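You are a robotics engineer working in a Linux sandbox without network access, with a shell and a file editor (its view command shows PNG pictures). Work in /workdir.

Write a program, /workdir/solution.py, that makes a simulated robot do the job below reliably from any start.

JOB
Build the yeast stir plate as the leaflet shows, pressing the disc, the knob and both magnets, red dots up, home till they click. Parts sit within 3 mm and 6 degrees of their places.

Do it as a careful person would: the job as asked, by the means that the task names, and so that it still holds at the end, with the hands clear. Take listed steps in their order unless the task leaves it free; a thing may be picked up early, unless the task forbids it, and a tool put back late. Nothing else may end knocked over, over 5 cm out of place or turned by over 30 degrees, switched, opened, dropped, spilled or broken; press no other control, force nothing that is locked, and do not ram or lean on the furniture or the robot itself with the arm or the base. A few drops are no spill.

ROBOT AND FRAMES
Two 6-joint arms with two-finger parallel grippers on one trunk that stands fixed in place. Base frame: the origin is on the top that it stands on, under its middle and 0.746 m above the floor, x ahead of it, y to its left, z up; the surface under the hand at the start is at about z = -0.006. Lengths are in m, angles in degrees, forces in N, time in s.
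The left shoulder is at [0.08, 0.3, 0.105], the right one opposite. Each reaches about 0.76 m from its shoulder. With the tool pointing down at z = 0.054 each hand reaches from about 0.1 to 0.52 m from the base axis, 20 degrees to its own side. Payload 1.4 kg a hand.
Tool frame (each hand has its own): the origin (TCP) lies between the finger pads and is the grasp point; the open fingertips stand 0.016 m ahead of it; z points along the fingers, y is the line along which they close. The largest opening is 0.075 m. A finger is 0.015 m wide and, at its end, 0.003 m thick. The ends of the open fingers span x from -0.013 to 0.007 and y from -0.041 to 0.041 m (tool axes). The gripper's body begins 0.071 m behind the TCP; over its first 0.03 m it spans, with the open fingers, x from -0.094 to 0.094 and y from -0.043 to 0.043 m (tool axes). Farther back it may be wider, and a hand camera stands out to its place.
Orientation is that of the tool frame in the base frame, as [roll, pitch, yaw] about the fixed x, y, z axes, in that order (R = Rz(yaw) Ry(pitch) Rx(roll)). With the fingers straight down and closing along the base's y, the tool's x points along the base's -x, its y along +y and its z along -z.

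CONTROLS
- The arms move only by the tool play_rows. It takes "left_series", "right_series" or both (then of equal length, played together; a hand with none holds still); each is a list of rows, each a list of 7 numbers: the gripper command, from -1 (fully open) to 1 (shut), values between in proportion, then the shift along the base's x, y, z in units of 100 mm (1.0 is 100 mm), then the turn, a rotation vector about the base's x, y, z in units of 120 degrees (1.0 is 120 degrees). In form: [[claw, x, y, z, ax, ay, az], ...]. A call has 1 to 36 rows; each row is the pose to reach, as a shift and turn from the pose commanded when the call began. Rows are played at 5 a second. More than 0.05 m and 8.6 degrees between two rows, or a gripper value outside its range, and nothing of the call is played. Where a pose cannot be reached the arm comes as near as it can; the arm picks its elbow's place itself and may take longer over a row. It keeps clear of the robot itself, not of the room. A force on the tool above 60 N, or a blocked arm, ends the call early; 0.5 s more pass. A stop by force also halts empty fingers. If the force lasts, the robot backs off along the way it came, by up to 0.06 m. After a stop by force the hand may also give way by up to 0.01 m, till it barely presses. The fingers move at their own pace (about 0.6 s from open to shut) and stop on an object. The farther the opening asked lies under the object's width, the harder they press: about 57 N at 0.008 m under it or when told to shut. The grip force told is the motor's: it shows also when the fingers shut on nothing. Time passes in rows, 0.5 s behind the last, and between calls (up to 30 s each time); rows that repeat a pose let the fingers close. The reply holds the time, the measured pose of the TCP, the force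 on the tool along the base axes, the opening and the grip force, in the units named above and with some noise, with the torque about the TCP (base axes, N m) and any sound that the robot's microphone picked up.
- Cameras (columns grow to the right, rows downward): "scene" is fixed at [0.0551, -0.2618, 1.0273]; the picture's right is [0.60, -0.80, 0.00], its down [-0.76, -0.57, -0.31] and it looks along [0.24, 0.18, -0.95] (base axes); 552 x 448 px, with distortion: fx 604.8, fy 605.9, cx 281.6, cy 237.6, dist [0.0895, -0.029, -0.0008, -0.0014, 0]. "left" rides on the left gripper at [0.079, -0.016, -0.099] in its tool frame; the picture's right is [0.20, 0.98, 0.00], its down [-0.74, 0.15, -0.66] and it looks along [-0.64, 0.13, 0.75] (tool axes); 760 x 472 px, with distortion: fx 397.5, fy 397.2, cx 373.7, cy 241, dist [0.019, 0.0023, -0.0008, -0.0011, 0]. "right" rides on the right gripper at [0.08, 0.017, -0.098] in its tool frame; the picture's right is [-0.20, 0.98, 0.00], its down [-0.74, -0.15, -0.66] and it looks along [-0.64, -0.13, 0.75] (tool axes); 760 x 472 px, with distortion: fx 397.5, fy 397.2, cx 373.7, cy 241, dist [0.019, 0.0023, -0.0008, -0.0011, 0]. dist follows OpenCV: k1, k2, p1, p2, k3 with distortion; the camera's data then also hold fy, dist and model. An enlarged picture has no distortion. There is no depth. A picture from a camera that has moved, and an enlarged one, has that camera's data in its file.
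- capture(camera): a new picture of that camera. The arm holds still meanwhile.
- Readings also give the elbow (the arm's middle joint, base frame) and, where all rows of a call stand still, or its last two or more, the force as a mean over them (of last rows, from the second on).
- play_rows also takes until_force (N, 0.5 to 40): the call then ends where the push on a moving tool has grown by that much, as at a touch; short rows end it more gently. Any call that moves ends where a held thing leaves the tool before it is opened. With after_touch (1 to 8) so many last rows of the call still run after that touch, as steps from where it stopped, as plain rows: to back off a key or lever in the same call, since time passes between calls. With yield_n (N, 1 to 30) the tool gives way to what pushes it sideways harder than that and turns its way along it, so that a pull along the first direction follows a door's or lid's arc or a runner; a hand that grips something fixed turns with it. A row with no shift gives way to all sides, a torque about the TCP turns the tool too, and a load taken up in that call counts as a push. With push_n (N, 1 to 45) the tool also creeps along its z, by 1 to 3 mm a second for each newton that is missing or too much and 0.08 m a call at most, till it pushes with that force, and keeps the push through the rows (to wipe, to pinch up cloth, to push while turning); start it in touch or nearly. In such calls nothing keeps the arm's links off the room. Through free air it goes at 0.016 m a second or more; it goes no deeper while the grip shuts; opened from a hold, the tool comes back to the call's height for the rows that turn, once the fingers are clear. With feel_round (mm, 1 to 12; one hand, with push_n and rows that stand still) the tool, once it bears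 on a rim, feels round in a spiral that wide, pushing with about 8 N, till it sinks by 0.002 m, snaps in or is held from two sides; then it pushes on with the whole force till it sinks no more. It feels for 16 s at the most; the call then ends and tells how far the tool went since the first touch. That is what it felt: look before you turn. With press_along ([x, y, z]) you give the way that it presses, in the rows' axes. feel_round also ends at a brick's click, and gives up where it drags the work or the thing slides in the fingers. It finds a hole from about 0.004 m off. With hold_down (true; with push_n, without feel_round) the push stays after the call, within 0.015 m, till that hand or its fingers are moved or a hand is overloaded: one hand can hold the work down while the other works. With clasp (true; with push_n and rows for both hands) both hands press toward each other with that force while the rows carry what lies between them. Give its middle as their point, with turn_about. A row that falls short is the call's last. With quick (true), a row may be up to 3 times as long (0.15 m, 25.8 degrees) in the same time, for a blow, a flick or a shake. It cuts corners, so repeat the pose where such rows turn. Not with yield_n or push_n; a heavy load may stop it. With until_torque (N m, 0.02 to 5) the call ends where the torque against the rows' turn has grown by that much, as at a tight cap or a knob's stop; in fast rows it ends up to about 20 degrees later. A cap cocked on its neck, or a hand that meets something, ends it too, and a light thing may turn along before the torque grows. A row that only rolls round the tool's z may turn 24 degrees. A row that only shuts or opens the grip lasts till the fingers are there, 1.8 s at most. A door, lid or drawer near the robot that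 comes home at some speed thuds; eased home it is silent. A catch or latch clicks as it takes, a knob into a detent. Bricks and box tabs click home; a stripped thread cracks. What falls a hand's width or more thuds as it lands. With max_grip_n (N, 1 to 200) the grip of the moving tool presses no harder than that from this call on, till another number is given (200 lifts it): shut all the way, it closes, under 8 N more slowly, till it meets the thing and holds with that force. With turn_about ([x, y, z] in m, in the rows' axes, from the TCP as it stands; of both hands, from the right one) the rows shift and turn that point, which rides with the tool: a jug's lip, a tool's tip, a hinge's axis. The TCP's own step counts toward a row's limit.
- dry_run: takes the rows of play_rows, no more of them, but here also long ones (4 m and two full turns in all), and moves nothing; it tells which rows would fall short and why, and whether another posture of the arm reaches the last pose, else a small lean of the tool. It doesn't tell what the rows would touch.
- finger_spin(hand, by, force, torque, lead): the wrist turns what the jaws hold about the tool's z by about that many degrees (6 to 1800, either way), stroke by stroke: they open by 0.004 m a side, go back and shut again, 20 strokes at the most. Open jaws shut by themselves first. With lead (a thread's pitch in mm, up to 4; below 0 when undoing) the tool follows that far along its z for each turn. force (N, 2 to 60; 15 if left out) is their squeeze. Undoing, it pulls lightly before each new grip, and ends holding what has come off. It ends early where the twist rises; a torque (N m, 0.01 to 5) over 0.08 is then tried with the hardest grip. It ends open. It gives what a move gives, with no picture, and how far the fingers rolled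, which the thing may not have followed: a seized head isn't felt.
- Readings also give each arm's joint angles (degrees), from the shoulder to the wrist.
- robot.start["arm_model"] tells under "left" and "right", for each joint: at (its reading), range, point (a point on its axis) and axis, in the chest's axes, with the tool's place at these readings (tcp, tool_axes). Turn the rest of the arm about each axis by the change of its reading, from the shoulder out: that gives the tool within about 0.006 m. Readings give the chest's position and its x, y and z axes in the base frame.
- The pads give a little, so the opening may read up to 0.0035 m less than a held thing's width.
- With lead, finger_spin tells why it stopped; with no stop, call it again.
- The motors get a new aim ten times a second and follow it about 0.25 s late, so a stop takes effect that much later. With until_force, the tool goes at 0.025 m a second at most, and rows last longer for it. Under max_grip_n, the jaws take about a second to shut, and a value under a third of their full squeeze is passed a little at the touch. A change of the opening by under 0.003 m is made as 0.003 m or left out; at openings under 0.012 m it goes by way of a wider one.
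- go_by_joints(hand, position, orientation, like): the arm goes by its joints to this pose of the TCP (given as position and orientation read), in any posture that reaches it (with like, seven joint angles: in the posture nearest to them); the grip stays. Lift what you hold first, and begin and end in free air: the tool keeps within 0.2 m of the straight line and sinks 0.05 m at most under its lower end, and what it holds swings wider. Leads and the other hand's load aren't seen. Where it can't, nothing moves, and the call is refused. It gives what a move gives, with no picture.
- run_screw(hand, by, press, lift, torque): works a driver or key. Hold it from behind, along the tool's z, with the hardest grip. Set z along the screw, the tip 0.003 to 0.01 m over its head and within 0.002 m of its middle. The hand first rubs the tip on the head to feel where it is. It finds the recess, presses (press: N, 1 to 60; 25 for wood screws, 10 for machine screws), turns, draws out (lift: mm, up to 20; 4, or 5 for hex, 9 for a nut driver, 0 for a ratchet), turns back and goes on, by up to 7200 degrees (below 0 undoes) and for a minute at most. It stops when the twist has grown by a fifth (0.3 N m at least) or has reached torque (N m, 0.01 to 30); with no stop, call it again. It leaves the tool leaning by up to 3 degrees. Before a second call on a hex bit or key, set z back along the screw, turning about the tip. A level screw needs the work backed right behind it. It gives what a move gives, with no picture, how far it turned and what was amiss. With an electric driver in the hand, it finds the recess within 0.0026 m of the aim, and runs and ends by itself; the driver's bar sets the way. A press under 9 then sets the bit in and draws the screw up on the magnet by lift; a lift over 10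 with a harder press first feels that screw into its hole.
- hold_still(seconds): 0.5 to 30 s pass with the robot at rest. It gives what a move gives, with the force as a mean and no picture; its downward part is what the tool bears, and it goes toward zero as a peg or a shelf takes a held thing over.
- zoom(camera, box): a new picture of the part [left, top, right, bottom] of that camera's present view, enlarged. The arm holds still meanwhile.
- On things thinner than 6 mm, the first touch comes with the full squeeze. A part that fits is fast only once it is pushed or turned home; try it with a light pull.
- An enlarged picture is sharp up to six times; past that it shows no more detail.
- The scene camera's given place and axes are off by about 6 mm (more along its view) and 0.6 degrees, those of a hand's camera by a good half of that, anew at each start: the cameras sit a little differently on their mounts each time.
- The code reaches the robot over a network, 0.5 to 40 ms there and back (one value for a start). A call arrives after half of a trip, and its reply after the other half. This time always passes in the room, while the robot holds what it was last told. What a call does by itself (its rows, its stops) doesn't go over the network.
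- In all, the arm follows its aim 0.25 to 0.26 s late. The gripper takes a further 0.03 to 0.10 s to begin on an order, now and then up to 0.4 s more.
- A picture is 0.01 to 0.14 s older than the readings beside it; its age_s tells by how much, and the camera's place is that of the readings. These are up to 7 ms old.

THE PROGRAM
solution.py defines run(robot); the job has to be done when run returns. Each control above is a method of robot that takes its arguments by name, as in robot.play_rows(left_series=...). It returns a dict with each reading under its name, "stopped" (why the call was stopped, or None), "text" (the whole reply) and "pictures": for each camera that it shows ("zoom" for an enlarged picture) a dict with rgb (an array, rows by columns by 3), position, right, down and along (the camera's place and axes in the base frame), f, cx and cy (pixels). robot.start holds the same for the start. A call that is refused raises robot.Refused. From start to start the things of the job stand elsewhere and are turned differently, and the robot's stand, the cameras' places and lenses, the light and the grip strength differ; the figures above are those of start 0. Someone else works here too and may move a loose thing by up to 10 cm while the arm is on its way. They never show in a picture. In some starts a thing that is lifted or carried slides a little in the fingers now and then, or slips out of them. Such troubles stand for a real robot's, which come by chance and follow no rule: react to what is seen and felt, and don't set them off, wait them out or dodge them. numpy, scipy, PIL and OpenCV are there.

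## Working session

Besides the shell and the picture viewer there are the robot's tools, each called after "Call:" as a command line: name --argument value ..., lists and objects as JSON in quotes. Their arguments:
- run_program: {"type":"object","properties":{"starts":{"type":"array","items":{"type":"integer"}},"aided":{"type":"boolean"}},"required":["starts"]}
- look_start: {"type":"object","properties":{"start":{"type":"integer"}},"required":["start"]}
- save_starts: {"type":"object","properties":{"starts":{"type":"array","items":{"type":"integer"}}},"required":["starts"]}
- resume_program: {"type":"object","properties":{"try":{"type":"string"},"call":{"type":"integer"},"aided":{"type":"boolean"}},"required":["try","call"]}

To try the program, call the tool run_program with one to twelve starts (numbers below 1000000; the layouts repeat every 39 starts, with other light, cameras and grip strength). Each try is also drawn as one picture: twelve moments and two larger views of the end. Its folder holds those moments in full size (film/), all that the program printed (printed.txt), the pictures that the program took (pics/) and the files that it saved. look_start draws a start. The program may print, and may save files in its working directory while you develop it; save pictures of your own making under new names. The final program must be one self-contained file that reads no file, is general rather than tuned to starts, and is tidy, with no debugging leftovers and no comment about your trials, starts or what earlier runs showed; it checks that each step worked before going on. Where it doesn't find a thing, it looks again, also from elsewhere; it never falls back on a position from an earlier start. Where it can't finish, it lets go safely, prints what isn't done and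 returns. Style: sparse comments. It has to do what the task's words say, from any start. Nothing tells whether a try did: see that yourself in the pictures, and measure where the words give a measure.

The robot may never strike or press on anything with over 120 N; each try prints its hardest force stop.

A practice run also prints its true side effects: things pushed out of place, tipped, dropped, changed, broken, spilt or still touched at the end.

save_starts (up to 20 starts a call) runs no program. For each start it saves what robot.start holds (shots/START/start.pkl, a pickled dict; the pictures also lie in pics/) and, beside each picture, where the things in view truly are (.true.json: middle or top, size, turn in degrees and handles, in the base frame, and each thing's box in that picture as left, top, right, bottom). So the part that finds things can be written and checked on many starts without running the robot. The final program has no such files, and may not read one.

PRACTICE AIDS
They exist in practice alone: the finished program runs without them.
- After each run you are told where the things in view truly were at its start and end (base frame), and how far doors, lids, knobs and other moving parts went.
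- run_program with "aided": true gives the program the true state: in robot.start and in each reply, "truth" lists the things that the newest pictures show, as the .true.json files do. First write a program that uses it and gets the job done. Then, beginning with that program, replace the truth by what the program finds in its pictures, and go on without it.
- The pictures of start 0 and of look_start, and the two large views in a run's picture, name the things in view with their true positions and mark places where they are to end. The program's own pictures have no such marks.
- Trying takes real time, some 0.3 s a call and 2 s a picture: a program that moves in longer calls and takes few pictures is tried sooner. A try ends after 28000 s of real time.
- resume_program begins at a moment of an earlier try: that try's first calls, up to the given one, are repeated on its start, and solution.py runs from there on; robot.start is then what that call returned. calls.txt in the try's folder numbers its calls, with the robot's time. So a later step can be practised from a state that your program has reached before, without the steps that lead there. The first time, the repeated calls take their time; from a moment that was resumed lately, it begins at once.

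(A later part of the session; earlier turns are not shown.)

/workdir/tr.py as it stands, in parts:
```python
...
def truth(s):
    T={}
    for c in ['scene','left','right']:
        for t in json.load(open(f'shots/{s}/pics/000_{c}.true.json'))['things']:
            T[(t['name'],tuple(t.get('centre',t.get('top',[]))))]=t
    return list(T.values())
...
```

```bash
cd /workdir && cat src/c_shapes.py src/d_fit.py
```

```text
# ------------------------------------------------------------------ shapes

def hull_planes(corners, grow=0.0):
    planes = np.unique(ConvexHull(corners).equations.round(7), axis=0)
    planes[:, 3] -= grow
    return planes


def hidden(solids, points, eye):
    """Which of the points lie behind one of the convex solids, as seen from the eye."""
    if not solids:
        return np.zeros(len(points), bool)
    planes = np.concatenate(solids)
    first = np.cumsum([0] + [len(s) for s in solids[:-1]])
    height = points @ planes[:, :3].T + planes[:, 3]
    rise = (eye - points) @ planes[:, :3].T
    t = -height / np.where(np.abs(rise) < 1e-12, 1e-12, rise)
    enter = np.maximum.reduceat(np.where(rise <= -1e-12, t, 0), first, axis=1)
    leave = np.minimum.reduceat(np.where(rise > -1e-12, t, 1), first, axis=1)
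    return (np.maximum(enter, 0) < np.minimum(leave, 1)).any(1)


def moved_solids(T, solids):
    return [planes @ inv(T) for planes in solids]


class Shape:
    """Edges and convex solids of a thing; built in mm at its nominal size, kept in m."""

    def __init__(self, step):
        self.step = step
        self.samples = np.zeros((0, 9))
        self.solids = []
        self.corners = np.zeros((0, 3))

    def _add(self, points, tangents, weight, radius=0.0, flare=0.0):
        rows = np.zeros((len(points), 9))
        rows[:, :3], rows[:, 3:6] = points * MM, unit(tangents)
        rows[:, 6], rows[:, 7], rows[:, 8] = weight, radius * MM, flare
        self.samples = np.vstack([self.samples, rows])

    def _spread(self, length, step):
        n = max(int(round(length / (step or self.step))), 1)
        return (np.arange(n) + 0.5) / n

    def line(self, a, b, weight=1.0, step=None):
        a, b = np.array(a, float), np.array(b, float)
        self._add(a + self._spread(norm(b - a), step)[:, None] * (b - a), b - a, weight)

    def path(self, corners, z, weight=1.0, step=None, closed=True):
        for a, b in zip(corners, corners[1:] + corners[:closed]):
            self.line((*a, z), (*b, z), weight, step)

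    def uprights(self, corners, z0, z1, weight=1.0, step=None):
        for corner in corners:
            self.line((*corner, z0), (*corner, z1), weight, step)

    def ring(self, x, y, z, radius, weight=1.0, step=None):
        a = 2 * np.pi * self._spread(2 * np.pi * radius, step)
        self._add(np.c_[x + radius * np.cos(a), y + radius * np.sin(a), z + 0 * a],
                  np.c_[-np.sin(a), np.cos(a), 0 * a], weight)

    def solid(self, corners):
        corners = np.array(corners, float) * MM
        self.solids.append(hull_planes(corners, -0.1 * MM))
        self.corners = np.vstack([self.corners, corners])

    def prism(self, corners, z0, z1):
        self.solid([(*c, z) for c in corners for z in (z0, z1)])

    def cone(self, x, y, z0, z1, r0, r1, weight=1.0, step=None):
        """An upright round solid with its two outlines, which depend on the view."""
        a = np.arange(16) * np.pi / 8
        self.solid([(x + r * np.cos(b), y + r * np.sin(b), z) for b in a for r, z in ((r0, z0), (r1, z1))])
        t = self._spread(z1 - z0, step)
        for side in (-1, 1) if weight else ():
            self._add(np.c_[x + 0 * t, y + 0 * t, z0 + t * (z1 - z0)], EZ, weight,
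                      side * (r0 + t * (r1 - r0)), side * (r1 - r0) / (z1 - z0))

    def seen_from(self, eye):
        """Points, tangents and weights of the edge samples, and which of them face the eye."""
        points, tangents = self.samples[:, :3], self.samples[:, 3:6]
        radius, flare = self.samples[:, 7:8], self.samples[:, 8:9]
        level = (eye - points) * [1, 1, 0]
        reach = np.linalg.norm(level, axis=1, keepdims=True) + 1e-9
        lean = (np.abs(radius) + np.sign(radius) * flare * (eye[2] - points[:, 2:])) / reach
        outward = np.sign(radius) * lean * level / reach
        outward += np.sqrt(np.maximum(1 - lean ** 2, 0)) * np.cross(EZ, level / reach)
        points, tangents = points + radius * outward, unit(tangents + flare * outward)
        seen = (np.abs(lean[:, 0]) < 0.9) & ~hidden(self.solids, points, eye)
        seen &= np.abs((unit(eye - points) * tangents).sum(1)) < 0.97
        return points, tangents, self.samples[:, 6], seen


def oblong(x0, x1, y0, y1):
    return [(x0, y0), (x1, y0), (x1, y1), (x0, y1)]


def square(half):
    return oblong(-half, half, -half, half)


def case_shape(out=64, inner=60.3, rim=49.8, floor=6.2, front=114, desk=29.2, pin=24, pin_r=1.8, pin_z=28.5, tip_z=31.5, tip_r=0.7,
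               foot_r=4.9, foot_z=10.1, gy=47.1, gw=5, gx0=23, gx1=32, gz=26, sw=2.5, sx=29, ky=92, kr=2.9, kz=40.5, kt=42, ktr=1.9):
    s = Shape(4)
    s.prism(oblong(-out, out, -front, out), 0, floor)
    s.prism(oblong(-out, out, -front, -inner), 0, desk)
    for a in (-1, 1):
        s.prism(oblong(a * inner, a * out, -out, out), 0, rim)
        s.prism(oblong(-out, out, a * inner, a * out), 0, rim)
        guide = oblong(a * gx0, a * gx1, gy - gw, gy + gw)
        s.prism(guide, 0, gz)
        s.path(guide + oblong(a * gx0, a * sx, gy + sw, gy - sw), gz, step=2)
        s.uprights(guide, floor, gz, step=3)
    s.path(square(out), rim)
    s.path(square(inner), rim)
    s.path(square(inner), floor, 0.5, 6)
    s.uprights(square(inner), floor, rim, 0.5, 6)
    s.path(oblong(-out, out, -front, out), 0, 0.5)
    s.path([(-out, -out), (-out, -front), (out, -front), (out, -out)], desk)
    s.uprights([(-out, out), (out, out)], 0, rim)
    s.uprights([(-out, -out), (out, -out)], desk, rim)
    s.uprights([(-out, -front), (out, -front)], 0, desk)
    for x, y in square(pin):
        s.cone(x, y, 0, foot_z, foot_r, foot_r, 0)
        s.ring(x, y, foot_z, foot_r, 0.5, 3)
        s.ring(x, y, floor, foot_r, 0.5, 3)
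        s.cone(x, y, foot_z, pin_z, pin_r, pin_r, step=2.5)
        s.cone(x, y, pin_z, tip_z, pin_r, tip_r, step=1.5)
    s.cone(0, -ky, desk, kz, kr, kr, step=1.5)
    s.cone(0, -ky, kz, kt, kr, ktr, step=1)
    s.ring(0, -ky, kt, ktr, step=1)
    s.ring(0, -ky, desk, kr, step=1.5)
    return s


def fan_shape(half=30, top=18, hole=24, hole_r=2.7, duct=28.2, hub=12.8, hub_z=17.5, kr=2.5, kz=21.8, kt=23.5, ktr=1.5):
    s = Shape(2)
    s.prism(square(half), 0, top)
    s.path(square(half), top)
    s.path(square(half), 0, 0.6)
    s.uprights(square(half), 0, top)
    for x, y in square(hole):
        s.ring(x, y, top, hole_r, step=1.2)
    s.ring(0, 0, top, duct, 0.7, 3)
    s.cone(0, 0, 0, hub_z, hub, hub, 0)
    s.ring(0, 0, hub_z, hub, 0.4, 3)
    s.cone(0, 0, hub_z, kz, kr, kr, step=1)
    s.cone(0, 0, kz, kt, kr, ktr, step=1)
    s.ring(0, 0, kt, ktr, step=1)
    return s


def disc_shape(r=24, top=12, hole=14.5, hole_r=6.25):
    s = Shape(2)
    s.cone(0, 0, 0, top, r, r)
    s.ring(0, 0, 0, r, 0.7)
    s.ring(0, 0, top, r)
    for a in (-1, 1):
        s.ring(a * hole, 0, top, hole_r, step=1.2)
    return s


def top_shape(half=64, under=6.5, face=8.8, top=20, out=28.9, inner=24.8):
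    s = Shape(3)
    s.prism(square(half), under, face)
    s.path(square(half), face)
    s.path(square(half), under, 0.4, 6)
    s.cone(0, 0, face, top, out, out, 0.5)
    s.ring(0, 0, top, out)
    s.ring(0, 0, top, inner)
    s.ring(0, 0, face, out, 0.5)
    return s


def knob_shape(r=13.8, side=16.5, top=19, top_r=11, cap=8.9, r1=13.4):
    s = Shape(1.5)
    s.cone(0, 0, 0, side, r, r1)
    s.cone(0, 0, side, top, r1, top_r, 0)
    s.ring(0, 0, 0, r, 0.5)
    s.ring(0, 0, side, r1, 0.5)
    s.ring(0, 0, top, top_r, 0.5)
    s.ring(0, 0, top, cap, step=1)
    return s


def magnet_shape(r=5.9, top=15, cap=4.5):
    s = Shape(1)
    s.cone(0, 0, 0, top, r, r)
    s.ring(0, 0, 0, r)
    s.ring(0, 0, top, r)
    s.ring(0, 0, top, cap)
    return s


def board_shape(half=28, t=0.8, top=36, c0=4.1, c1=14, z0=9.4, z1=19.2, ct=3.9):
    s = Shape(1.5)
    s.prism(oblong(-half, half, -t, t), 0, top)
    s.uprights(oblong(-half, half, -t, t), 0, top)
    for z in (0, top):
        s.path(oblong(-half, half, -t, t), z)
    for a in (-1, 1):
        chip = oblong(a * c0, a * c1, -ct, -t)
        s.prism(oblong(a * c0, a * c1, -ct, 0), z0, z1)
        s.uprights(chip, z0, z1)
        for z in (z0, z1):
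            s.path(chip, z)
    return s


def block_shape(hx=40, hy=22, foot=5, rx=40, ry=10.4, slot=1.3, top=16):
    s = Shape(3)
    s.prism(oblong(-hx, hx, -hy, hy), 0, foot)
    s.path(oblong(-hx, hx, -hy, hy), 0, 0.5)
    s.path(oblong(-hx, hx, -hy, hy), foot)
    s.path(oblong(-rx, rx, -ry, ry), foot, 0.5)
    for a in (-1, 1):
        s.prism(oblong(-rx, rx, a * slot, a * ry), 0, top)
        s.path(oblong(-rx, rx, a * slot, a * ry), top)
    s.uprights(oblong(-rx, rx, -ry, ry), foot, top, 0.5)
    return s


def finger_shape(half=37.5, fx=6.8, fx2=7, tz=16.4, bx=-6.3, sx=-37.7, sz=-22, sy=1.1, fy=2, o0=2.75, o1=5.9, o1z=-3, o2=13.7, o2z=-28, i0=0.3, o3=5.3):
    s = Shape(1.5)
    for a in (-1, 1):
        def at(x, y, z):
            return x, a * (half + y), z
        s.line(at(fx - 2, i0, tz), at(bx + 1, i0, tz), 2)
        s.line(at(bx - 1, i0, tz - 1), at(sx, sy, sz), 1, 2.5)
        s.line(at(fx, o0, tz - 2), at(fx, o1, o1z), 2)
        s.line(at(fx, o3, o1z - 2), at(fx2, o2, o2z), 1, 2.5)
        s.line(at(fx - 0.6, i0 + 0.6, tz - 0.6), at(fx - 0.6, i0 + 1.8, tz - 0.6), 4, 0.4)
        s.corners = np.vstack([s.corners, np.array([at(fx, 0, tz), at(sx, sy, sz), at(fx, o2, o2z)]) * MM])
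    return s


# ------------------------------------------------------------ edge fitting

def scaled(T, scale):
    return T @ np.diag([scale, scale, scale, 1])


def tones(view):
    """The picture on a scale that evens out dark and bright edges, and the size of its grain there."""
    if not hasattr(view, "tones"):
        view.tones = cv2.GaussianBlur(np.log(view.rgb.astype(np.float32) + 25), (0, 0), 0.6)
        slope = np.linalg.norm(view.tones[:, 2:] - view.tones[:, :-2], axis=2) / 2
        view.grain = max(float(np.median(slope)), 0.004)
    return view.tones, view.grain


def visible_edges(view, shape, T, scale, blockers=(), margin=2):
    """Edge samples in sight: places and tangents in the base frame, weights and indices."""
    eye = view.T[:3, 3]
    points, tangents, weights, seen = shape.seen_from(apply(inv(T), eye) / scale)
    points, tangents = apply(T, points * scale), tangents @ T[:3, :3].T
    seen &= view.inside(view.project(points), margin) & ((points - eye) @ view.T[:3, 2] > 0.02)
    seen[seen] = ~hidden(list(blockers), points[seen], eye)
    return points[seen], tangents[seen], weights[seen], np.flatnonzero(seen)


def edge_frames(view, points, tangents):
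    uv = view.project(points)
    along = unit(view.project(points + 0.1 * MM * tangents) - uv)
    return uv, along, along[:, ::-1] * [-1, 1]


def edges_across(view, uv, along, across, reach, keep=5):
    """Offsets (px) and strengths (0 to 1) of the clearest edges on a short line across each sample."""
    image, grain = tones(view)
    t = np.arange(-reach - 2, reach + 3)
    grid = uv[:, None, None] + t[:, None] * across[:, None, None] \
        + np.arange(-3, 3.1, 1.5)[:, None, None] * along[:, None, None]
    strip = cv2.remap(image, grid.reshape(len(uv), -1, 2).astype(np.float32), None, cv2.INTER_LINEAR,
                      borderMode=cv2.BORDER_REPLICATE).reshape(len(uv), 5, len(t), 3)
    profile = strip.mean(1)
    slope = np.linalg.norm(profile[:, 2:] - profile[:, :-2], axis=2) / 2
    slant = np.linalg.norm(strip[:, 3:].mean(1) - strip[:, :2].mean(1), axis=2)[:, 2:-2] / 4.5
    before, here, after = slope[:, :-2], slope[:, 1:-1], slope[:, 2:]
    peak = (here > before) & (here >= after) & (slant < 0.5 * here)
    offsets = t[2:-2] + 0.5 * (after - before) / np.maximum(2 * here - before - after, 1e-9) * peak
    excess = np.maximum(here / grain - 0.8, 0) * peak
    strength = excess / (excess + 1.5) * np.sqrt(np.minimum(3 * here / (here.max(1, keepdims=True) + 1e-9), 1))
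    best = np.argsort(-strength, axis=1)[:, :keep]
    return np.take_along_axis(offsets, best, 1), np.take_along_axis(strength, best, 1)


def nudged(T, scale, step):
    return pose(T[:3, 3] + step[:3], rot(step[3:6]) @ T[:3, :3]), scale * (1 + step[6])


def leeway(shift, turn, size=1e-5, axes=np.eye(3)):
    """Stiffness of a guess that may be off by so many mm and degrees along the axes, and by a share in size."""
    K = np.zeros((7, 7))
    K[:3, :3] = axes @ np.diag((np.ones(3) * shift * MM) ** -2.0) @ axes.T
    K[3:6, 3:6] = axes @ np.diag((np.ones(3) * turn * DEG) ** -2.0) @ axes.T
    K[6, 6] = size ** -2.0
    return K


class Fit:
    """Pose and size of a shape, the share and the number of its edges found, and how sure each unknown is."""

    def __init__(self, T, scale, score=0.0, count=0.0, information=None):
        self.T, self.scale, self.score, self.count = T, scale, score, count
        self.information = np.zeros((7, 7)) if information is None else information


def edge_equations(view, shape, T, scale, blockers, reach):
    points, tangents, weights, _ = visible_edges(view, shape, T, scale, blockers)
    if len(points) < 4:
        return None
    per_mm = view.focal[0] * MM / np.median(np.linalg.norm(points - view.T[:3, 3], axis=1))
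    reach_px = int(np.clip(reach * per_mm, 3, 40))
    uv, along, across = edge_frames(view, points, tangents)
    offsets, strengths = edges_across(view, uv, along, across, reach_px)
    pull = np.stack([((view.project(points + 1e-5 * e) - uv) * across).sum(1) / 1e-5 for e in np.eye(3)], 1)
    arm = points - T[:3, 3]
    J = np.column_stack([pull, np.cross(arm, pull), (arm * pull).sum(1)])
    noise = np.full(len(uv), np.hypot(0.55, 0.16 * per_mm))
    return J, offsets, strengths, weights, noise, np.full(len(uv), reach_px)


def fit_shape(views, shape, T, scale, stiffness, blockers=(), reaches=(3, 1.5, 1), anchor=None):
    """Moves a shape till its edges lie on those of the pictures; the anchor pose holds it with that stiffness."""
    anchor, scale0, result = T if anchor is None else anchor, scale, Fit(T, scale)
    for reach in reaches:
        equations = [e for e in (edge_equations(v, shape, T, scale, blockers, reach) for v in views) if e]
        if not equations:
            return Fit(T, scale)
        J, offsets, strengths, weights, noise, reach_px = map(np.concatenate, zip(*equations))
        drift = np.concatenate([*gap(anchor, T), [scale / scale0 - 1]])
        step = np.zeros(7)
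        for shrink in np.geomspace(0.5, 0.15, 8):
            sigma = np.maximum(shrink * reach_px, noise)
            misfit = offsets - (J @ step)[:, None]
            belief = strengths * np.exp(-0.5 * (misfit / sigma[:, None]) ** 2)
            total = belief.sum(1)
            aim = (belief * offsets).sum(1) / (total + 1e-9)
            trust = weights * total / (total + 0.25) / (2 * sigma) ** 2
            information = J.T @ (J * trust[:, None])
            step = np.linalg.solve(information + stiffness, J.T @ (trust * aim) - stiffness @ drift)
        misfit = (offsets - (J @ step)[:, None]) / (1.5 * noise[:, None])
        found = (np.minimum(2 * strengths, 1) * np.exp(-0.5 * misfit ** 2)).max(1) @ weights
        T, scale = nudged(T, scale, step)
        result = Fit(T, scale, found / weights.sum(), found, information)
    return result


def edge_maps(view, shrink):
    """For eight directions, how clearly an edge runs so near each pixel of the shrunk picture."""
    shrink = max(round(2 * shrink) / 2, 1)
    cache = view.__dict__.setdefault("maps", {})
    if shrink not in cache:
        image = cv2.resize(tones(view)[0], None, fx=1 / shrink, fy=1 / shrink, interpolation=cv2.INTER_AREA)
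        gx, gy = cv2.Scharr(image, -1, 1, 0) / 32, cv2.Scharr(image, -1, 0, 1) / 32
        xx, yy, xy = (gx * gx).sum(2), (gy * gy).sum(2), (gx * gy).sum(2)
        slope, heading = np.sqrt(xx + yy), np.arctan2(2 * xy, xx - yy) / 2
        excess = np.maximum(slope / max(np.median(slope), 0.006) - 1.2, 0)
        clear = excess / (excess + 2.5) * (slope / (cv2.dilate(slope, np.ones((3, 3))) + 1e-9))
        maps = np.stack([cv2.GaussianBlur(cv2.dilate(clear * np.cos(heading - k * np.pi / 8) ** 12, np.ones((3, 3))),
                                          (0, 0), 0.8) for k in range(8)])
        maps -= 0.5 * maps.mean(0)
        maps[:, [0, -1]] = maps[:, :, [0, -1]] = 0.1
        cache[shrink] = maps
    return cache[shrink], shrink


def search_shape(view, shape, poses, scale, shifts, grid, blockers=(), best=4):
    """The best of the poses, each tried at all the shifts; grid is their spacing in m."""
    found = []
    for T in poses:
        points, tangents, weights, _ = visible_edges(view, shape, T, scale, blockers, margin=-30)
        if len(points) < 12:
            continue
        pick = np.linspace(0, len(points) - 1, min(len(points), 170)).astype(int)
        points, tangents, weights = points[pick], tangents[pick], weights[pick]
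        maps, shrink = edge_maps(view, 0.5 * grid * view.focal[0] / norm(T[:3, 3] - view.T[:3, 3]))
        across = edge_frames(view, points, tangents)[2]
        heading = np.round(np.arctan2(across[:, 1], across[:, 0]) * 8 / np.pi).astype(int) % 8
        local = apply(inv(view.T), points) + (shifts @ view.T[:3, :3])[:, None]
        uv = np.clip((view.pixels(local.astype(np.float32)) + 0.5) / shrink, 0, np.array(maps.shape[:0:-1]) - 1)
        scores = maps[heading, uv[..., 1].astype(int), uv[..., 0].astype(int)] @ weights / weights.sum()
        for _ in range(best):
            k = scores.argmax()
            found.append((scores[k], shifted(T, shifts[k])))
            scores[np.linalg.norm(shifts - shifts[k], axis=1) < 1.6 * grid] = -1
    found.sort(key=lambda entry: -entry[0])
    return [T for _, T in found[:best]]


def level_shifts(radius, grid, heights=(0.0,)):
    g = np.arange(-np.ceil(radius / grid), np.ceil(radius / grid) + 1) * grid
    shifts = np.stack(np.meshgrid(g, g, heights), -1).reshape(-1, 3)
    return shifts[np.linalg.norm(shifts[:, :2], axis=1) <= radius + grid / 2]
```

```bash
cd /workdir && cat src/e_world.py src/x_exp.py dev.py tmp/e5.py mont.py tr.py
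```

```text
# ------------------------------------------------- calibration of the room

def cross_matrix(v):
    return np.array([[0, -v[2], v[1]], [v[2], 0, -v[0]], [-v[1], v[0], 0]])


class World:
    """Least squares over all sightings: size of the kit, table height, errors of cameras and joints, places."""

    SCENE = slice(2, 8)
    JOINTS = {"left": slice(8, 14), "right": slice(26, 32)}
    SAG = {"left": slice(14, 20), "right": slice(32, 38)}
    MOUNT = {"left": slice(20, 26), "right": slice(38, 44)}
    PLAY = np.radians([0.12, 0.1, 0.1, 0.2, 0.2, 0.2])

    def __init__(self, start):
        arm = [*np.radians([1.5, 1.5, 1.5, 3, 3, 3]), *np.radians([0.1, 2, 2, 5, 5, 0.1]),
               *[3 * MM] * 3, *[0.35 * DEG] * 3]
        self.doubt = np.array([0.06, 7 * MM, *[8 * MM] * 3, *[0.6 * DEG] * 3, *arm, *arm])
        self.usual = np.zeros(len(self.doubt))
        self.usual[:2] = 1, -0.005
        self.x = self.usual.copy()
        self.sightings = []
        self.given_mount = {h: inv(read_pose(start, h)) @ View(start["pictures"][h]).T for h in HANDS}

    @property
    def scale(self):
        return self.x[0]

    @property
    def table(self):
        return self.x[1]

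    def mount(self, hand):
        given, error = self.given_mount[hand], self.x[self.MOUNT[hand]]
        return pose(given[:3, 3] + error[:3], rot(error[3:]) @ given[:3, :3])

    @staticmethod
    def levers(hand, q):
        _, points, axes = chain(hand, q)
        return (np.cross(EZ, points[5] + 0.05 * axes[5] - points) * axes).sum(1)

    def joint_error(self, hand, q):
        return self.x[self.JOINTS[hand]] + self.x[self.SAG[hand]] * self.levers(hand, q)

    def true_joints(self, hand, read):
        q = solve_joints(hand, read, stretch=True)
        return q + self.joint_error(hand, q)

    def camera(self, source, given):
        if source == "scene":
            error = self.x[self.SCENE]
            return pose(given[:3, 3] + error[:3], rot(error[3:]) @ given[:3, :3])
        q = self.true_joints(source, given @ inv(self.given_mount[source]))
        return chain(source, q)[0] @ self.mount(source)

    def view(self, source, picture):
        view = View(picture)
        view.source, view.given = source, view.T
        view.T = self.camera(source, view.given)
        return view

    def new_spot(self, x, y, yaw):
        self.x, self.usual = np.append(self.x, [x, y, yaw]), np.append(self.usual, [x, y, yaw])
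        self.doubt = np.append(self.doubt, [1, 1, 1])
        return slice(len(self.x) - 3, len(self.x))

    def resting(self, x, y, yaw, rest):
        """Pose of a thing on the table; rest tells how it lies there, at its nominal size."""
        return flat_pose(x, y, self.table, yaw) @ pose(rest[:3, 3] * self.scale, rest[:3, :3])

    def note(self, view, fit, spot=None, rest=None, depth_doubt=0.004):
        """Adds a sighting of a thing on its spot or, with no spot, of the camera's own fingers."""
        spread = np.linalg.inv((fit.information + leeway(100, 60))[:6, :6])
        ray = fit.T[:3, 3] - view.T[:3, 3]
        spread += np.diag([(0.3 * MM) ** 2] * 3 + [(0.2 * DEG) ** 2] * 3)
        spread[:3, :3] += np.outer(ray, ray) * depth_doubt ** 2
        seen = inv(view.T) @ fit.T
        seen[:3, 3] /= fit.scale
        self.sightings.append((view.source, view.given, seen, spread, spot, rest))

    def equations(self, source, given, seen, spread, spot, rest):
        J = np.zeros((6, len(self.x)))
        camera = self.camera(source, given)
        T = camera @ pose(seen[:3, 3] * (self.scale if spot else 1), seen[:3, :3])
        ray = T[:3, 3] - camera[:3, 3]
        swing = np.block([[np.eye(3), -cross_matrix(ray)], [np.zeros((3, 3)), np.eye(3)]])
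        if source == "scene":
            J[:, self.SCENE] = swing
        else:
            q = self.true_joints(source, given @ inv(self.given_mount[source]))
            tool, points, axes = chain(source, q)
            J[:, self.MOUNT[source]] = swing @ np.kron(np.eye(2), tool[:3, :3])
            if not spot:
                return J, np.concatenate(gap(tool, T)), spread
            joints = np.vstack([np.cross(axes, T[:3, 3] - points).T, axes.T])
            J[:, self.JOINTS[source]] = joints
            J[:, self.SAG[source]] = joints * self.levers(source, q)
            spread = spread + (joints * self.PLAY ** 2) @ joints.T
        model = self.resting(*self.x[spot], rest)
        offset = model[:3, 3] - [*self.x[spot][:2], self.table]
        J[:3, 0], J[2, 1] = ray - offset, -1
        J[:, spot] = -np.column_stack([[*EX, 0, 0, 0], [*EY, 0, 0, 0], [*np.cross(EZ, offset), *EZ]])
        return J, np.concatenate(gap(model, T)), spread

    def solve(self, rounds=3):
        """Returns how badly the sightings disagree, as a sum of squares that levels off for outliers."""
        for k in range(rounds):
            H, g = np.diag(self.doubt ** -2.0), (self.usual - self.x) / self.doubt ** 2
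            strain = g @ (self.usual - self.x)
            for sighting in self.sightings:
                J, misfit, spread = self.equations(*sighting)
                weight = np.linalg.inv(spread)
                squares = misfit @ weight @ misfit
                strain += 25 * np.log1p(squares / 25)
                if k or sighting is not self.sightings[-1]:
                    weight /= 1 + squares / 25
                H += J.T @ weight @ J
                g -= J.T @ weight @ misfit
            self.x = self.x + np.linalg.solve(H, g)
        return strain
import pickle
LOG=[]
class A:
    def __init__(s,robot,hand):
        s.r=robot;s.h=hand;s.last=robot.start;s.claw=-1
        s.cmd=s.T()
    def T(s):
        return pose(s.last[s.h+'_position'],Rotation.from_euler('xyz',s.last[s.h+'_orientation'],degrees=True).as_matrix())
    def q(s): return joints_from_reading(s.h,s.last[s.h+'_joint angles'])
    def rows(s,Ts,claw=None,**kw):
        if claw is not None: s.claw=claw
        rows=[]
        for T in Ts:
            d,w=gap(s.cmd,T); rows.append([s.claw,*map(float,d*10),*map(float,w/(120*DEG))])
        r=s.r.play_rows(**{s.h+'_series':rows},**kw)
        s.last=r; s.cmd=Ts[-1]
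        LOG.append(('move',s.h,s.cmd,{k:v for k,v in r.items() if k!='pictures'}))
        if r['stopped']: print('STOP',r['stopped'])
        return r
    def line(s,T,step=0.03,ang=7,hold=1,**kw):
        d,w=gap(s.cmd,T); n=int(max(norm(d)/step,norm(w)/(ang*DEG)))+1
        Ts=[blend(s.cmd,T,(i+1)/n) for i in range(n)]+[T]*hold
        for i in range(0,len(Ts),36): r=s.rows(Ts[i:i+36],**kw)
        return r
    def err(s):
        d,w=gap(s.cmd,s.T()); return np.round(d*1000,1),np.round(w/DEG,1)
    def pic(s,tag,cam=None,box=None):
        cam=cam or s.h
        r=s.r.capture(camera=cam) if box is None else s.r.zoom(camera=cam,box=box)
        p=list(r['pictures'].values())[0]
        LOG.append(('pic',tag,cam,p,{k:v for k,v in s.last.items() if k!='pictures'},{k:v for k,v in r.items() if k!='pictures'}))
        return r
def save():
    pickle.dump(LOG,open('log.pkl','wb'))
def jmove(s,T,hold=1,**kw):
    q0=solve_joints(s.h,s.cmd);q1=solve_joints(s.h,T)
    if joint_margin(q1)<0:
        print('unreachable',None if q1 is None else np.degrees(q1).round()); return False
    n=1
    while True:
        Ts=[chain(s.h,q0+(q1-q0)*(i/n))[0] for i in range(n+1)]
        g=[gap(a,b) for a,b in zip(Ts,Ts[1:])]
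        if max(norm(d) for d,w in g)<0.04 and max(norm(w) for d,w in g)<8*DEG: break
        n+=1
    Ts=Ts[1:]+[T]*hold
    for i in range(0,len(Ts),36): s.rows(Ts[i:i+36],**kw)
    return True
A.go=jmove
def zoomat(s,tag,cam,V,p,half):
    c=V.project(np.array(p)); h=half*V.size[1]/V.size[0]
    c=np.clip(c,[half,h],V.size-[half,h])
    return s.pic(tag,cam,[float(c[0]-half),float(c[1]-h),float(c[0]+half),float(c[1]+h)])
def aim(S,p,yaw,tilt,d,lean=0):
    R=pointing_down(yaw*DEG,tilt*DEG)@rot(EX*lean*DEG)
    cam=np.array([0.08,0.017 if S.h=='right' else -0.017,-0.099]); ray=unit(np.array([0.012,0,0.016])-cam)
    return pose(np.array(p)-R@(cam+ray*d),R)
def fingers(T,w):
    out=[]
    for a in(-1,1):
        out.append(hull_planes(np.array([(x,a*(w/2*1000+y),z) for x,y,z in[(8,-1,17),(-6,-1,17),(8,4,17),(-6,4,17),(8,-1,-70),(-88,-1,-70),(8,30,-70),(-88,30,-70),(8,30,-40),(-88,30,-40),(-88,-1,-40)]])*MM,3*MM))
    out.append(hull_planes(np.array([(x,y,z) for x in(-90,9) for y in (-50,50) for z in(-42,-90)])*MM,2*MM))
    return moved_solids(T,out)
import sys,glob,pickle,os
import numpy as np, cv2
from mont import mont
np.set_printoptions(precision=2,suppress=True,linewidth=170)
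for f in sorted(glob.glob('/workdir/src/[a-w]_*.py')): exec(compile(open(f).read(),f,'exec'))
def draw(view,items,blockers=(),crop=None,size=None,gamma=0.65):
    """items: (shape,T,scale). crop=True: around the first item"""
    im=(255*(view.rgb[...,::-1]/255.)**gamma).astype(np.uint8)
    x0=y0=0;k=1.0
    if crop:
        uv=view.project(apply(items[0][1],items[0][0].corners*items[0][2]))
        uv=np.clip(uv,0,view.size)
        c=(uv.min(0)+uv.max(0))/2;h=max((uv.max(0)-uv.min(0)).max()/2*crop,10)
        x0,y0=c-h;k=size/(2*h)
        im=cv2.warpAffine(im,np.array([[k,0,-k*x0],[0,k,-k*y0]]),(size,size),flags=cv2.INTER_CUBIC)
    im=np.ascontiguousarray(im)
    for j,(shape,T,scale) in enumerate(items):
        p=visible_edges(view,shape,T,scale,blockers)[0]
        for u in (view.project(p)-[x0,y0])*k:
            cv2.circle(im,(int(u[0]*16),int(u[1]*16)),11,[(0,255,0),(0,255,255),(255,0,255),(255,255,0)][j%4],-1,cv2.LINE_AA,4)
    return im
def readT(r,h): return pose(r[h+'_position'],Rotation.from_euler('xyz',r[h+'_orientation'],degrees=True).as_matrix())
SHORT={'stir plate case':'case','speed board':'board','fan':'fan','stir plate top':'top','magnet disc':'disc','magnet':'magnet','speed knob':'knob','slotted block':'block','leaflet':'leaflet','dried wort tub':'tub'}
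def true_scale(tr):
    v=[];
    for t in tr:
        n=SHORT.get(t['name'])
        for i,d in {'case':[(0,128),(1,178),(2,50)],'fan':[(0,60)],'board':[(0,56),(2,36)],'block':[(0,80),(1,44)],'top':[(0,128)]}.get(n,[]):
            v.append(((t['size'][i]*1000-.5)/d,(t['size'][i]*1000+.5)/d))
    v=np.array(v); return (v[:,0].max()+v[:,1].min())/2
def true_pose(t,sc):
    T=flat_pose(*t['centre'][:2],t['foot_top_z'][0],t['yaw']*DEG)
    if 'case' in t['name']: T=T@pose((0,25*MM*sc,0))
    return T
def fingers(T,w):
    out=[]
    for a in(-1,1):
        out.append(hull_planes(np.array([(x,a*(w/2*1000+y),z) for x,y,z in[(8,-1,17),(-6,-1,17),(8,4,17),(-6,4,17),(8,-1,-70),(-88,-1,-70),(8,30,-70),(-88,30,-70),(8,30,-40),(-88,30,-40),(-88,-1,-40)]])*MM,3*MM))
    out.append(hull_planes(np.array([(x,y,z) for x in(-90,9) for y in (-50,50) for z in(-42,-90)])*MM,2*MM))
    return moved_solids(T,out)
np.set_printoptions(precision=2,suppress=True,linewidth=170)
def run(robot):
    out=open('out.txt','w')
    def P(*a): print(*a,file=out,flush=True)
    def extra(r): return [l[:300] for l in r['text'].split('\n') if not l.startswith(('left_','right_','chest','clock','right joints'))]
    R=A(robot,'right');W=World(robot.start);h='right'
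    t=robot.start['truth'][0];sh=case_shape()
    T=flat_pose(*t['centre'][:2],t['foot_top_z'][0],t['yaw']*DEG)@pose((0,.025,0))
    V=W.view(h,robot.start['pictures'][h]);Tt=R.T();fs=finger_shape()
    c=search_shape(V,fs,[Tt],1,level_shifts(0.01,0.001,(-0.006,-0.003,0,0.003,0.006))@V.T[:3,:3].T,0.001)
    f=max((fit_shape([V],fs,Tc,1,leeway(3,0.35),anchor=Tt) for Tc in c),key=lambda f:f.score);W.note(V,f);W.solve()
    spot=W.new_spot(*T[:2,3],yaw_of(T));I=np.eye(4)
    def tool(): return chain(h,W.true_joints(h,R.T()))[0]
    def cmd(T):
        q=solve_joints(h,T);return chain(h,q-W.joint_error(h,q))[0]
    def look(wide=False):
        V=W.view(h,R.pic('c')['pictures'][h]);B=fingers(V.T@inv(W.mount(h)),R.last['right_grip_width']);T=W.resting(*W.x[spot],I)
        c=search_shape(V,sh,[T@spin(a*DEG) for a in(-3,0,3)],W.scale,level_shifts(0.03,0.003,(-0.01,-0.005,0,0.005,0.01)),0.003,B,best=5) if wide else [T]
        return V,max((fit_shape([V],sh,Tc,W.scale,leeway(10,4),B,reaches=(6,4,2.5,1.5,1)) for Tc in c),key=lambda f:f.score)
    for yaw,tl in ((-70,0),(30,-10),(120,10),(30,20)):
        Tg=aim(R,t['centre'],yaw,tl,0.24);Tg[2,3]=max(Tg[2,3],0.09)
        R.go(Tg,hold=2);V,f=look(True);W.note(V,f,spot,I);P(f.score,W.solve(),W.x[:2]*1000,W.x[26:32]/DEG,W.x[38:41]*1000,(W.x[spot][:2]-T[:2,3])*1000)
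    T=W.resting(*W.x[spot],I)
    for yaw,tl,p in ((90,0,(-30,-95,30)),(90,20,(-30,-95,30)),(90,40,(-30,-95,30)),(0,0,(-30,-95,30)),(0,-15,(30,-100,30)),(0,-28,(30,-100,30)),(180,0,(0,-150,0))):
        G=T@pose(np.array(p)*MM,pointing_down(yaw*DEG,tl*DEG))@pose((0,0,-0.018))
        if not R.go(cmd(shifted(G,EZ*0.06)),claw=0.7): continue
        R.line(cmd(shifted(G,EZ*0.008)),hold=2)
        V,f=look();Tt=inv(f.T)@V.T@inv(W.mount(h));P('free',f.score,apply(Tt,(0,0,.018))*1000,apply(inv(T)@tool(),(0,0,.018))*1000,R.last['right_force'])
        for dz in (0.002,-0.002,-0.006,-0.012):
            r=R.line(cmd(shifted(G,EZ*dz)),step=0.002,hold=2)
            V,f=look();Tt=inv(f.T)@V.T@inv(W.mount(h));P(yaw,tl,dz,round(f.score,2),apply(Tt,(0,0,.018))*1000,apply(inv(T)@tool(),(0,0,.018))*1000,r['right_force'],extra(r))
        R.line(cmd(shifted(G,EZ*0.06)))
    rng=np.random.default_rng(0);T0=pose((0.3,-0.2,0.09),pointing_down(0.3));R.go(T0)
    for gain in (1,1,0.6,0.6,1,0.6):
        G=shifted(T0,rng.normal(0,0.01,3));R.line(G);e=[]
        for k in range(9):
            d,w=gap(R.T(),G);e.append(d*1000);R.rows([pose(R.cmd[:3,3]+gain*d,rot(gain*w)@R.cmd[:3,:3])])
        P(gain,np.linalg.norm(np.array(e)[:,:2],axis=1),np.array(e)[:,2])
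    G=T@pose(np.array((62,-20,52))*MM,pointing_down(90*DEG))
    R.go(cmd(shifted(G,EZ*.04)),claw=0.3);R.line(cmd(G));r=R.rows([R.cmd]*5,claw=1);P(r['right_grip_width'],r['right_grip_force'],r['right_force'])
    r=R.line(cmd(shifted(G,EZ*.01)),hold=3);P(r['right_force']);R.pic('lift')
    G2=T@flat_pose(0,0.075,0,-0.7)@inv(T)@G
    R.line(cmd(shifted(G2,EZ*.01)));R.pic('lift');R.line(cmd(G2));R.rows([R.cmd]*3,claw=0.3);R.line(cmd(shifted(G2,EZ*.05)))
    save()
import sys, cv2, numpy as np
def mont(ims, cols, out, labels=None, scale=1.0):
    ims=[cv2.resize(i,None,fx=scale,fy=scale,interpolation=cv2.INTER_AREA if scale<1 else cv2.INTER_CUBIC) if scale!=1 else i.copy() for i in ims]
    h=max(i.shape[0] for i in ims); w=max(i.shape[1] for i in ims)
    rows=(len(ims)+cols-1)//cols
    M=np.zeros((rows*h,cols*w,3),np.uint8)
    for k,i in enumerate(ims):
        if labels: 
            cv2.putText(i,labels[k],(3,14),0,0.5,(0,0,0),3); cv2.putText(i,labels[k],(3,14),0,0.5,(0,255,255),1)
        M[k//cols*h:k//cols*h+i.shape[0],k%cols*w:k%cols*w+i.shape[1]]=i
    cv2.imwrite(out,M)
if __name__=='__main__':
    out,cols,scale=sys.argv[1],int(sys.argv[2]),float(sys.argv[3])
    fs=sys.argv[4:]
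    mont([cv2.imread(f) for f in fs],cols,out,['/'.join(f.split('/')[-3::2]) for f in fs],scale)
import json,glob,pickle
def truth(s):
    T={}
    for c in ['scene','left','right']:
        for t in json.load(open(f'shots/{s}/pics/000_{c}.true.json'))['things']:
            T[(t['name'],tuple(t.get('centre',t.get('top',[]))))]=t
    return list(T.values())
if __name__=='__main__':
    import collections,os
    D=collections.defaultdict(list)
    for s in sorted(map(int,os.listdir('shots'))):
        for t in truth(s): D[t['name']].append((s,t))
    for n,l in D.items():
        print(n)
        for s,t in l: print('  ',s,t.get('centre'),t['size'],t['yaw'],t['tilt'],t['foot_top_z'])
```

View /workdir/start0/pics/000_scene.png

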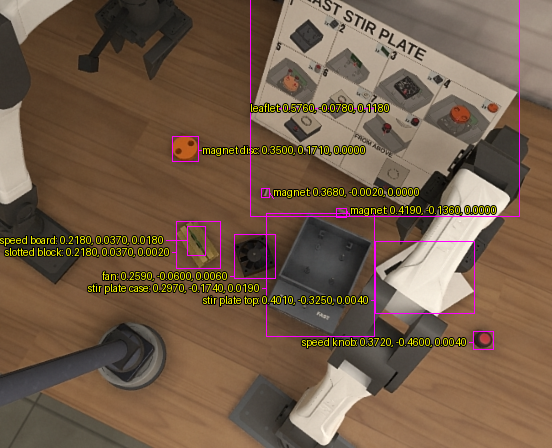

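```bash
cd /workdir && python mont.py tmp/a.png 4 0.9 $(for i in 0 1 2 3 4 5 6 7 8 9 10 11; do echo shots/$i/pics/000_scene.png; done) && python mont.py tmp/b.png 4 0.9 $(for i in 12 13 14 15 16 17 18 19; do echo shots/$i/pics/000_scene.png; done); python tr.py | head -250 | cut -c1-90 | awk 'NR<=0'; python - <<'E'
import tr,numpy as np
for s in range(20):
    T=tr.truth(s)
    print(s,' '.join(f"{t['name'].split()[-1][:4]}({t['centre'][0]:.2f},{t['centre'][1]:.2f},{t['yaw']:.0f})" for t in T if t['name'].split()[-1] not in('block','tub')))
E
```

```text
0 case(0.30,-0.17,-79) boar(0.22,0.04,-109) fan(0.26,-0.06,-34) top(0.40,-0.33,-22) disc(0.35,0.17,162) magn(0.42,-0.14,3) magn(0.37,-0.00,-71) knob(0.37,-0.46,28) leaf(0.58,-0.08,-86)
1 case(0.28,-0.15,-71) boar(0.30,0.04,-96) fan(0.18,0.00,-22) top(0.43,-0.43,99) disc(0.41,0.11,103) magn(0.43,-0.25,72) magn(0.32,0.17,-145) knob(0.32,-0.36,84) leaf(0.63,-0.01,-82)
2 case(0.23,-0.04,138) boar(0.41,0.07,-87) fan(0.43,-0.13,1) top(0.20,-0.26,-174) disc(0.18,0.17,77) magn(0.12,0.20,-170) magn(0.31,0.22,-87) knob(0.40,-0.28,144) leaf(0.64,0.01,-90)
3 case(0.18,-0.02,101) boar(0.32,0.15,-53) fan(0.24,0.29,-84) top(0.24,-0.25,-1) disc(0.41,0.35,-96) magn(0.42,-0.04,-151) magn(0.39,0.14,-41) knob(0.36,-0.21,109) leaf(0.62,-0.04,-87)
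4 case(0.28,-0.18,35) boar(0.37,0.04,-96) fan(0.45,-0.05,-112) top(0.38,-0.41,31) disc(0.24,0.15,1) magn(0.30,-0.05,-10) magn(0.47,0.11,-32) knob(0.43,-0.16,118) leaf(0.62,-0.11,-88)
5 case(0.28,-0.17,71) boar(0.42,-0.08,-84) fan(0.37,0.20,97) top(0.31,-0.45,-92) disc(0.25,0.11,-104) magn(0.29,-0.02,86) magn(0.17,0.04,148) knob(0.43,-0.45,-99) leaf(0.61,-0.08,-98)
6 case(0.45,-0.16,152) boar(0.37,0.06,-43) fan(0.17,0.02,-131) top(0.59,0.02,98) disc(0.29,-0.03,35) magn(0.24,0.12,143) magn(0.31,-0.09,87) knob(0.78,-0.12,-27) leaf(0.51,0.27,-22)
7 case(0.29,0.04,87) boar(0.29,0.21,-57) fan(0.38,0.33,158) top(0.50,-0.32,10) disc(0.23,0.35,-170) magn(0.11,0.05,74) magn(0.35,0.25,113) knob(0.39,-0.07,143) leaf(0.63,0.09,-72)
8 case(0.44,0.36,45) boar(0.61,0.17,-164) fan(0.62,0.43,-103) top(0.22,0.17,166) disc(0.44,0.11,-130) magn(0.57,0.23,53) magn(0.53,0.19,-139) knob(0.39,0.18,-151) leaf(0.56,-0.11,-143)
9 case(0.44,-0.12,-59) boar(0.27,-0.16,-58) fan(0.29,0.01,-44) top(0.45,-0.38,-25) disc(0.20,0.05,147) magn(0.17,-0.03,178) magn(0.32,0.10,76) knob(0.59,-0.25,-26) leaf(0.55,0.10,-36)
10 case(0.27,-0.14,-99) boar(0.22,0.00,-81) fan(0.17,0.24,76) top(0.27,-0.36,105) disc(0.19,0.13,163) magn(0.40,0.01,-14) magn(0.29,0.04,53) knob(0.34,-0.52,-118) leaf(0.59,-0.16,-77)
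11 case(0.27,-0.11,99) boar(0.38,0.06,-60) fan(0.26,0.18,-1) top(0.40,-0.32,67) disc(0.46,-0.11,49) magn(0.29,0.00,9) magn(0.44,0.10,14) knob(0.32,-0.47,108) leaf(0.64,-0.12,-88)
12 case(0.30,-0.14,-73) boar(0.42,-0.02,-69) fan(0.14,0.20,15) top(0.41,-0.31,-23) disc(0.40,0.17,-161) magn(0.33,0.14,-104) magn(0.39,0.07,88) knob(0.31,-0.50,92) leaf(0.62,0.03,-82)
13 case(0.42,-0.16,108) boar(0.33,-0.01,-3) fan(0.13,-0.06,18) top(0.70,-0.03,137) disc(0.25,-0.19,142) magn(0.24,0.13,70) magn(0.42,0.05,117) knob(0.52,-0.04,100) leaf(0.59,0.28,-7)
14 case(0.17,-0.10,-74) boar(0.37,-0.08,-117) fan(0.16,0.06,-149) top(0.24,-0.33,-12) disc(0.37,0.08,-70) magn(0.46,-0.04,95) magn(0.28,0.14,-15) leaf(0.58,-0.25,-110)
15 case(0.16,-0.02,153) boar(0.35,0.04,-109) fan(0.42,-0.07,165) top(0.25,-0.26,127) disc(0.25,0.19,-17) magn(0.21,0.12,120) magn(0.34,-0.05,-82) knob(0.46,-0.33,72) leaf(0.58,-0.08,-90)
16 case(0.26,-0.14,-57) boar(0.47,-0.06,-81) fan(0.39,0.10,172) top(0.26,-0.35,42) disc(0.26,0.10,138) magn(0.42,-0.07,-8) magn(0.37,0.02,3) knob(0.51,-0.40,111) leaf(0.64,-0.05,-83)
17 case(0.33,-0.14,126) boar(0.40,0.06,-73) fan(0.12,-0.01,-9) top(0.35,-0.35,-178) disc(0.36,0.15,6) magn(0.09,0.17,-56) magn(0.35,0.23,-110) knob(0.53,-0.29,105) leaf(0.60,-0.01,-79)
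18 case(0.49,0.08,10) boar(0.34,0.04,-16) fan(0.31,-0.10,-117) top(0.68,-0.09,77) disc(0.23,0.12,-31) magn(0.47,-0.06,7) magn(0.21,-0.12,106) knob(0.73,0.04,-145) leaf(0.58,0.35,1)
19 case(0.28,-0.20,-74) boar(0.28,-0.04,-39) fan(0.18,-0.07,-175) top(0.38,-0.40,-178) disc(0.13,0.11,84) magn(0.39,0.01,156) magn(0.29,0.22,10) knob(0.46,-0.27,-94) leaf(0.59,-0.09,-70)
```

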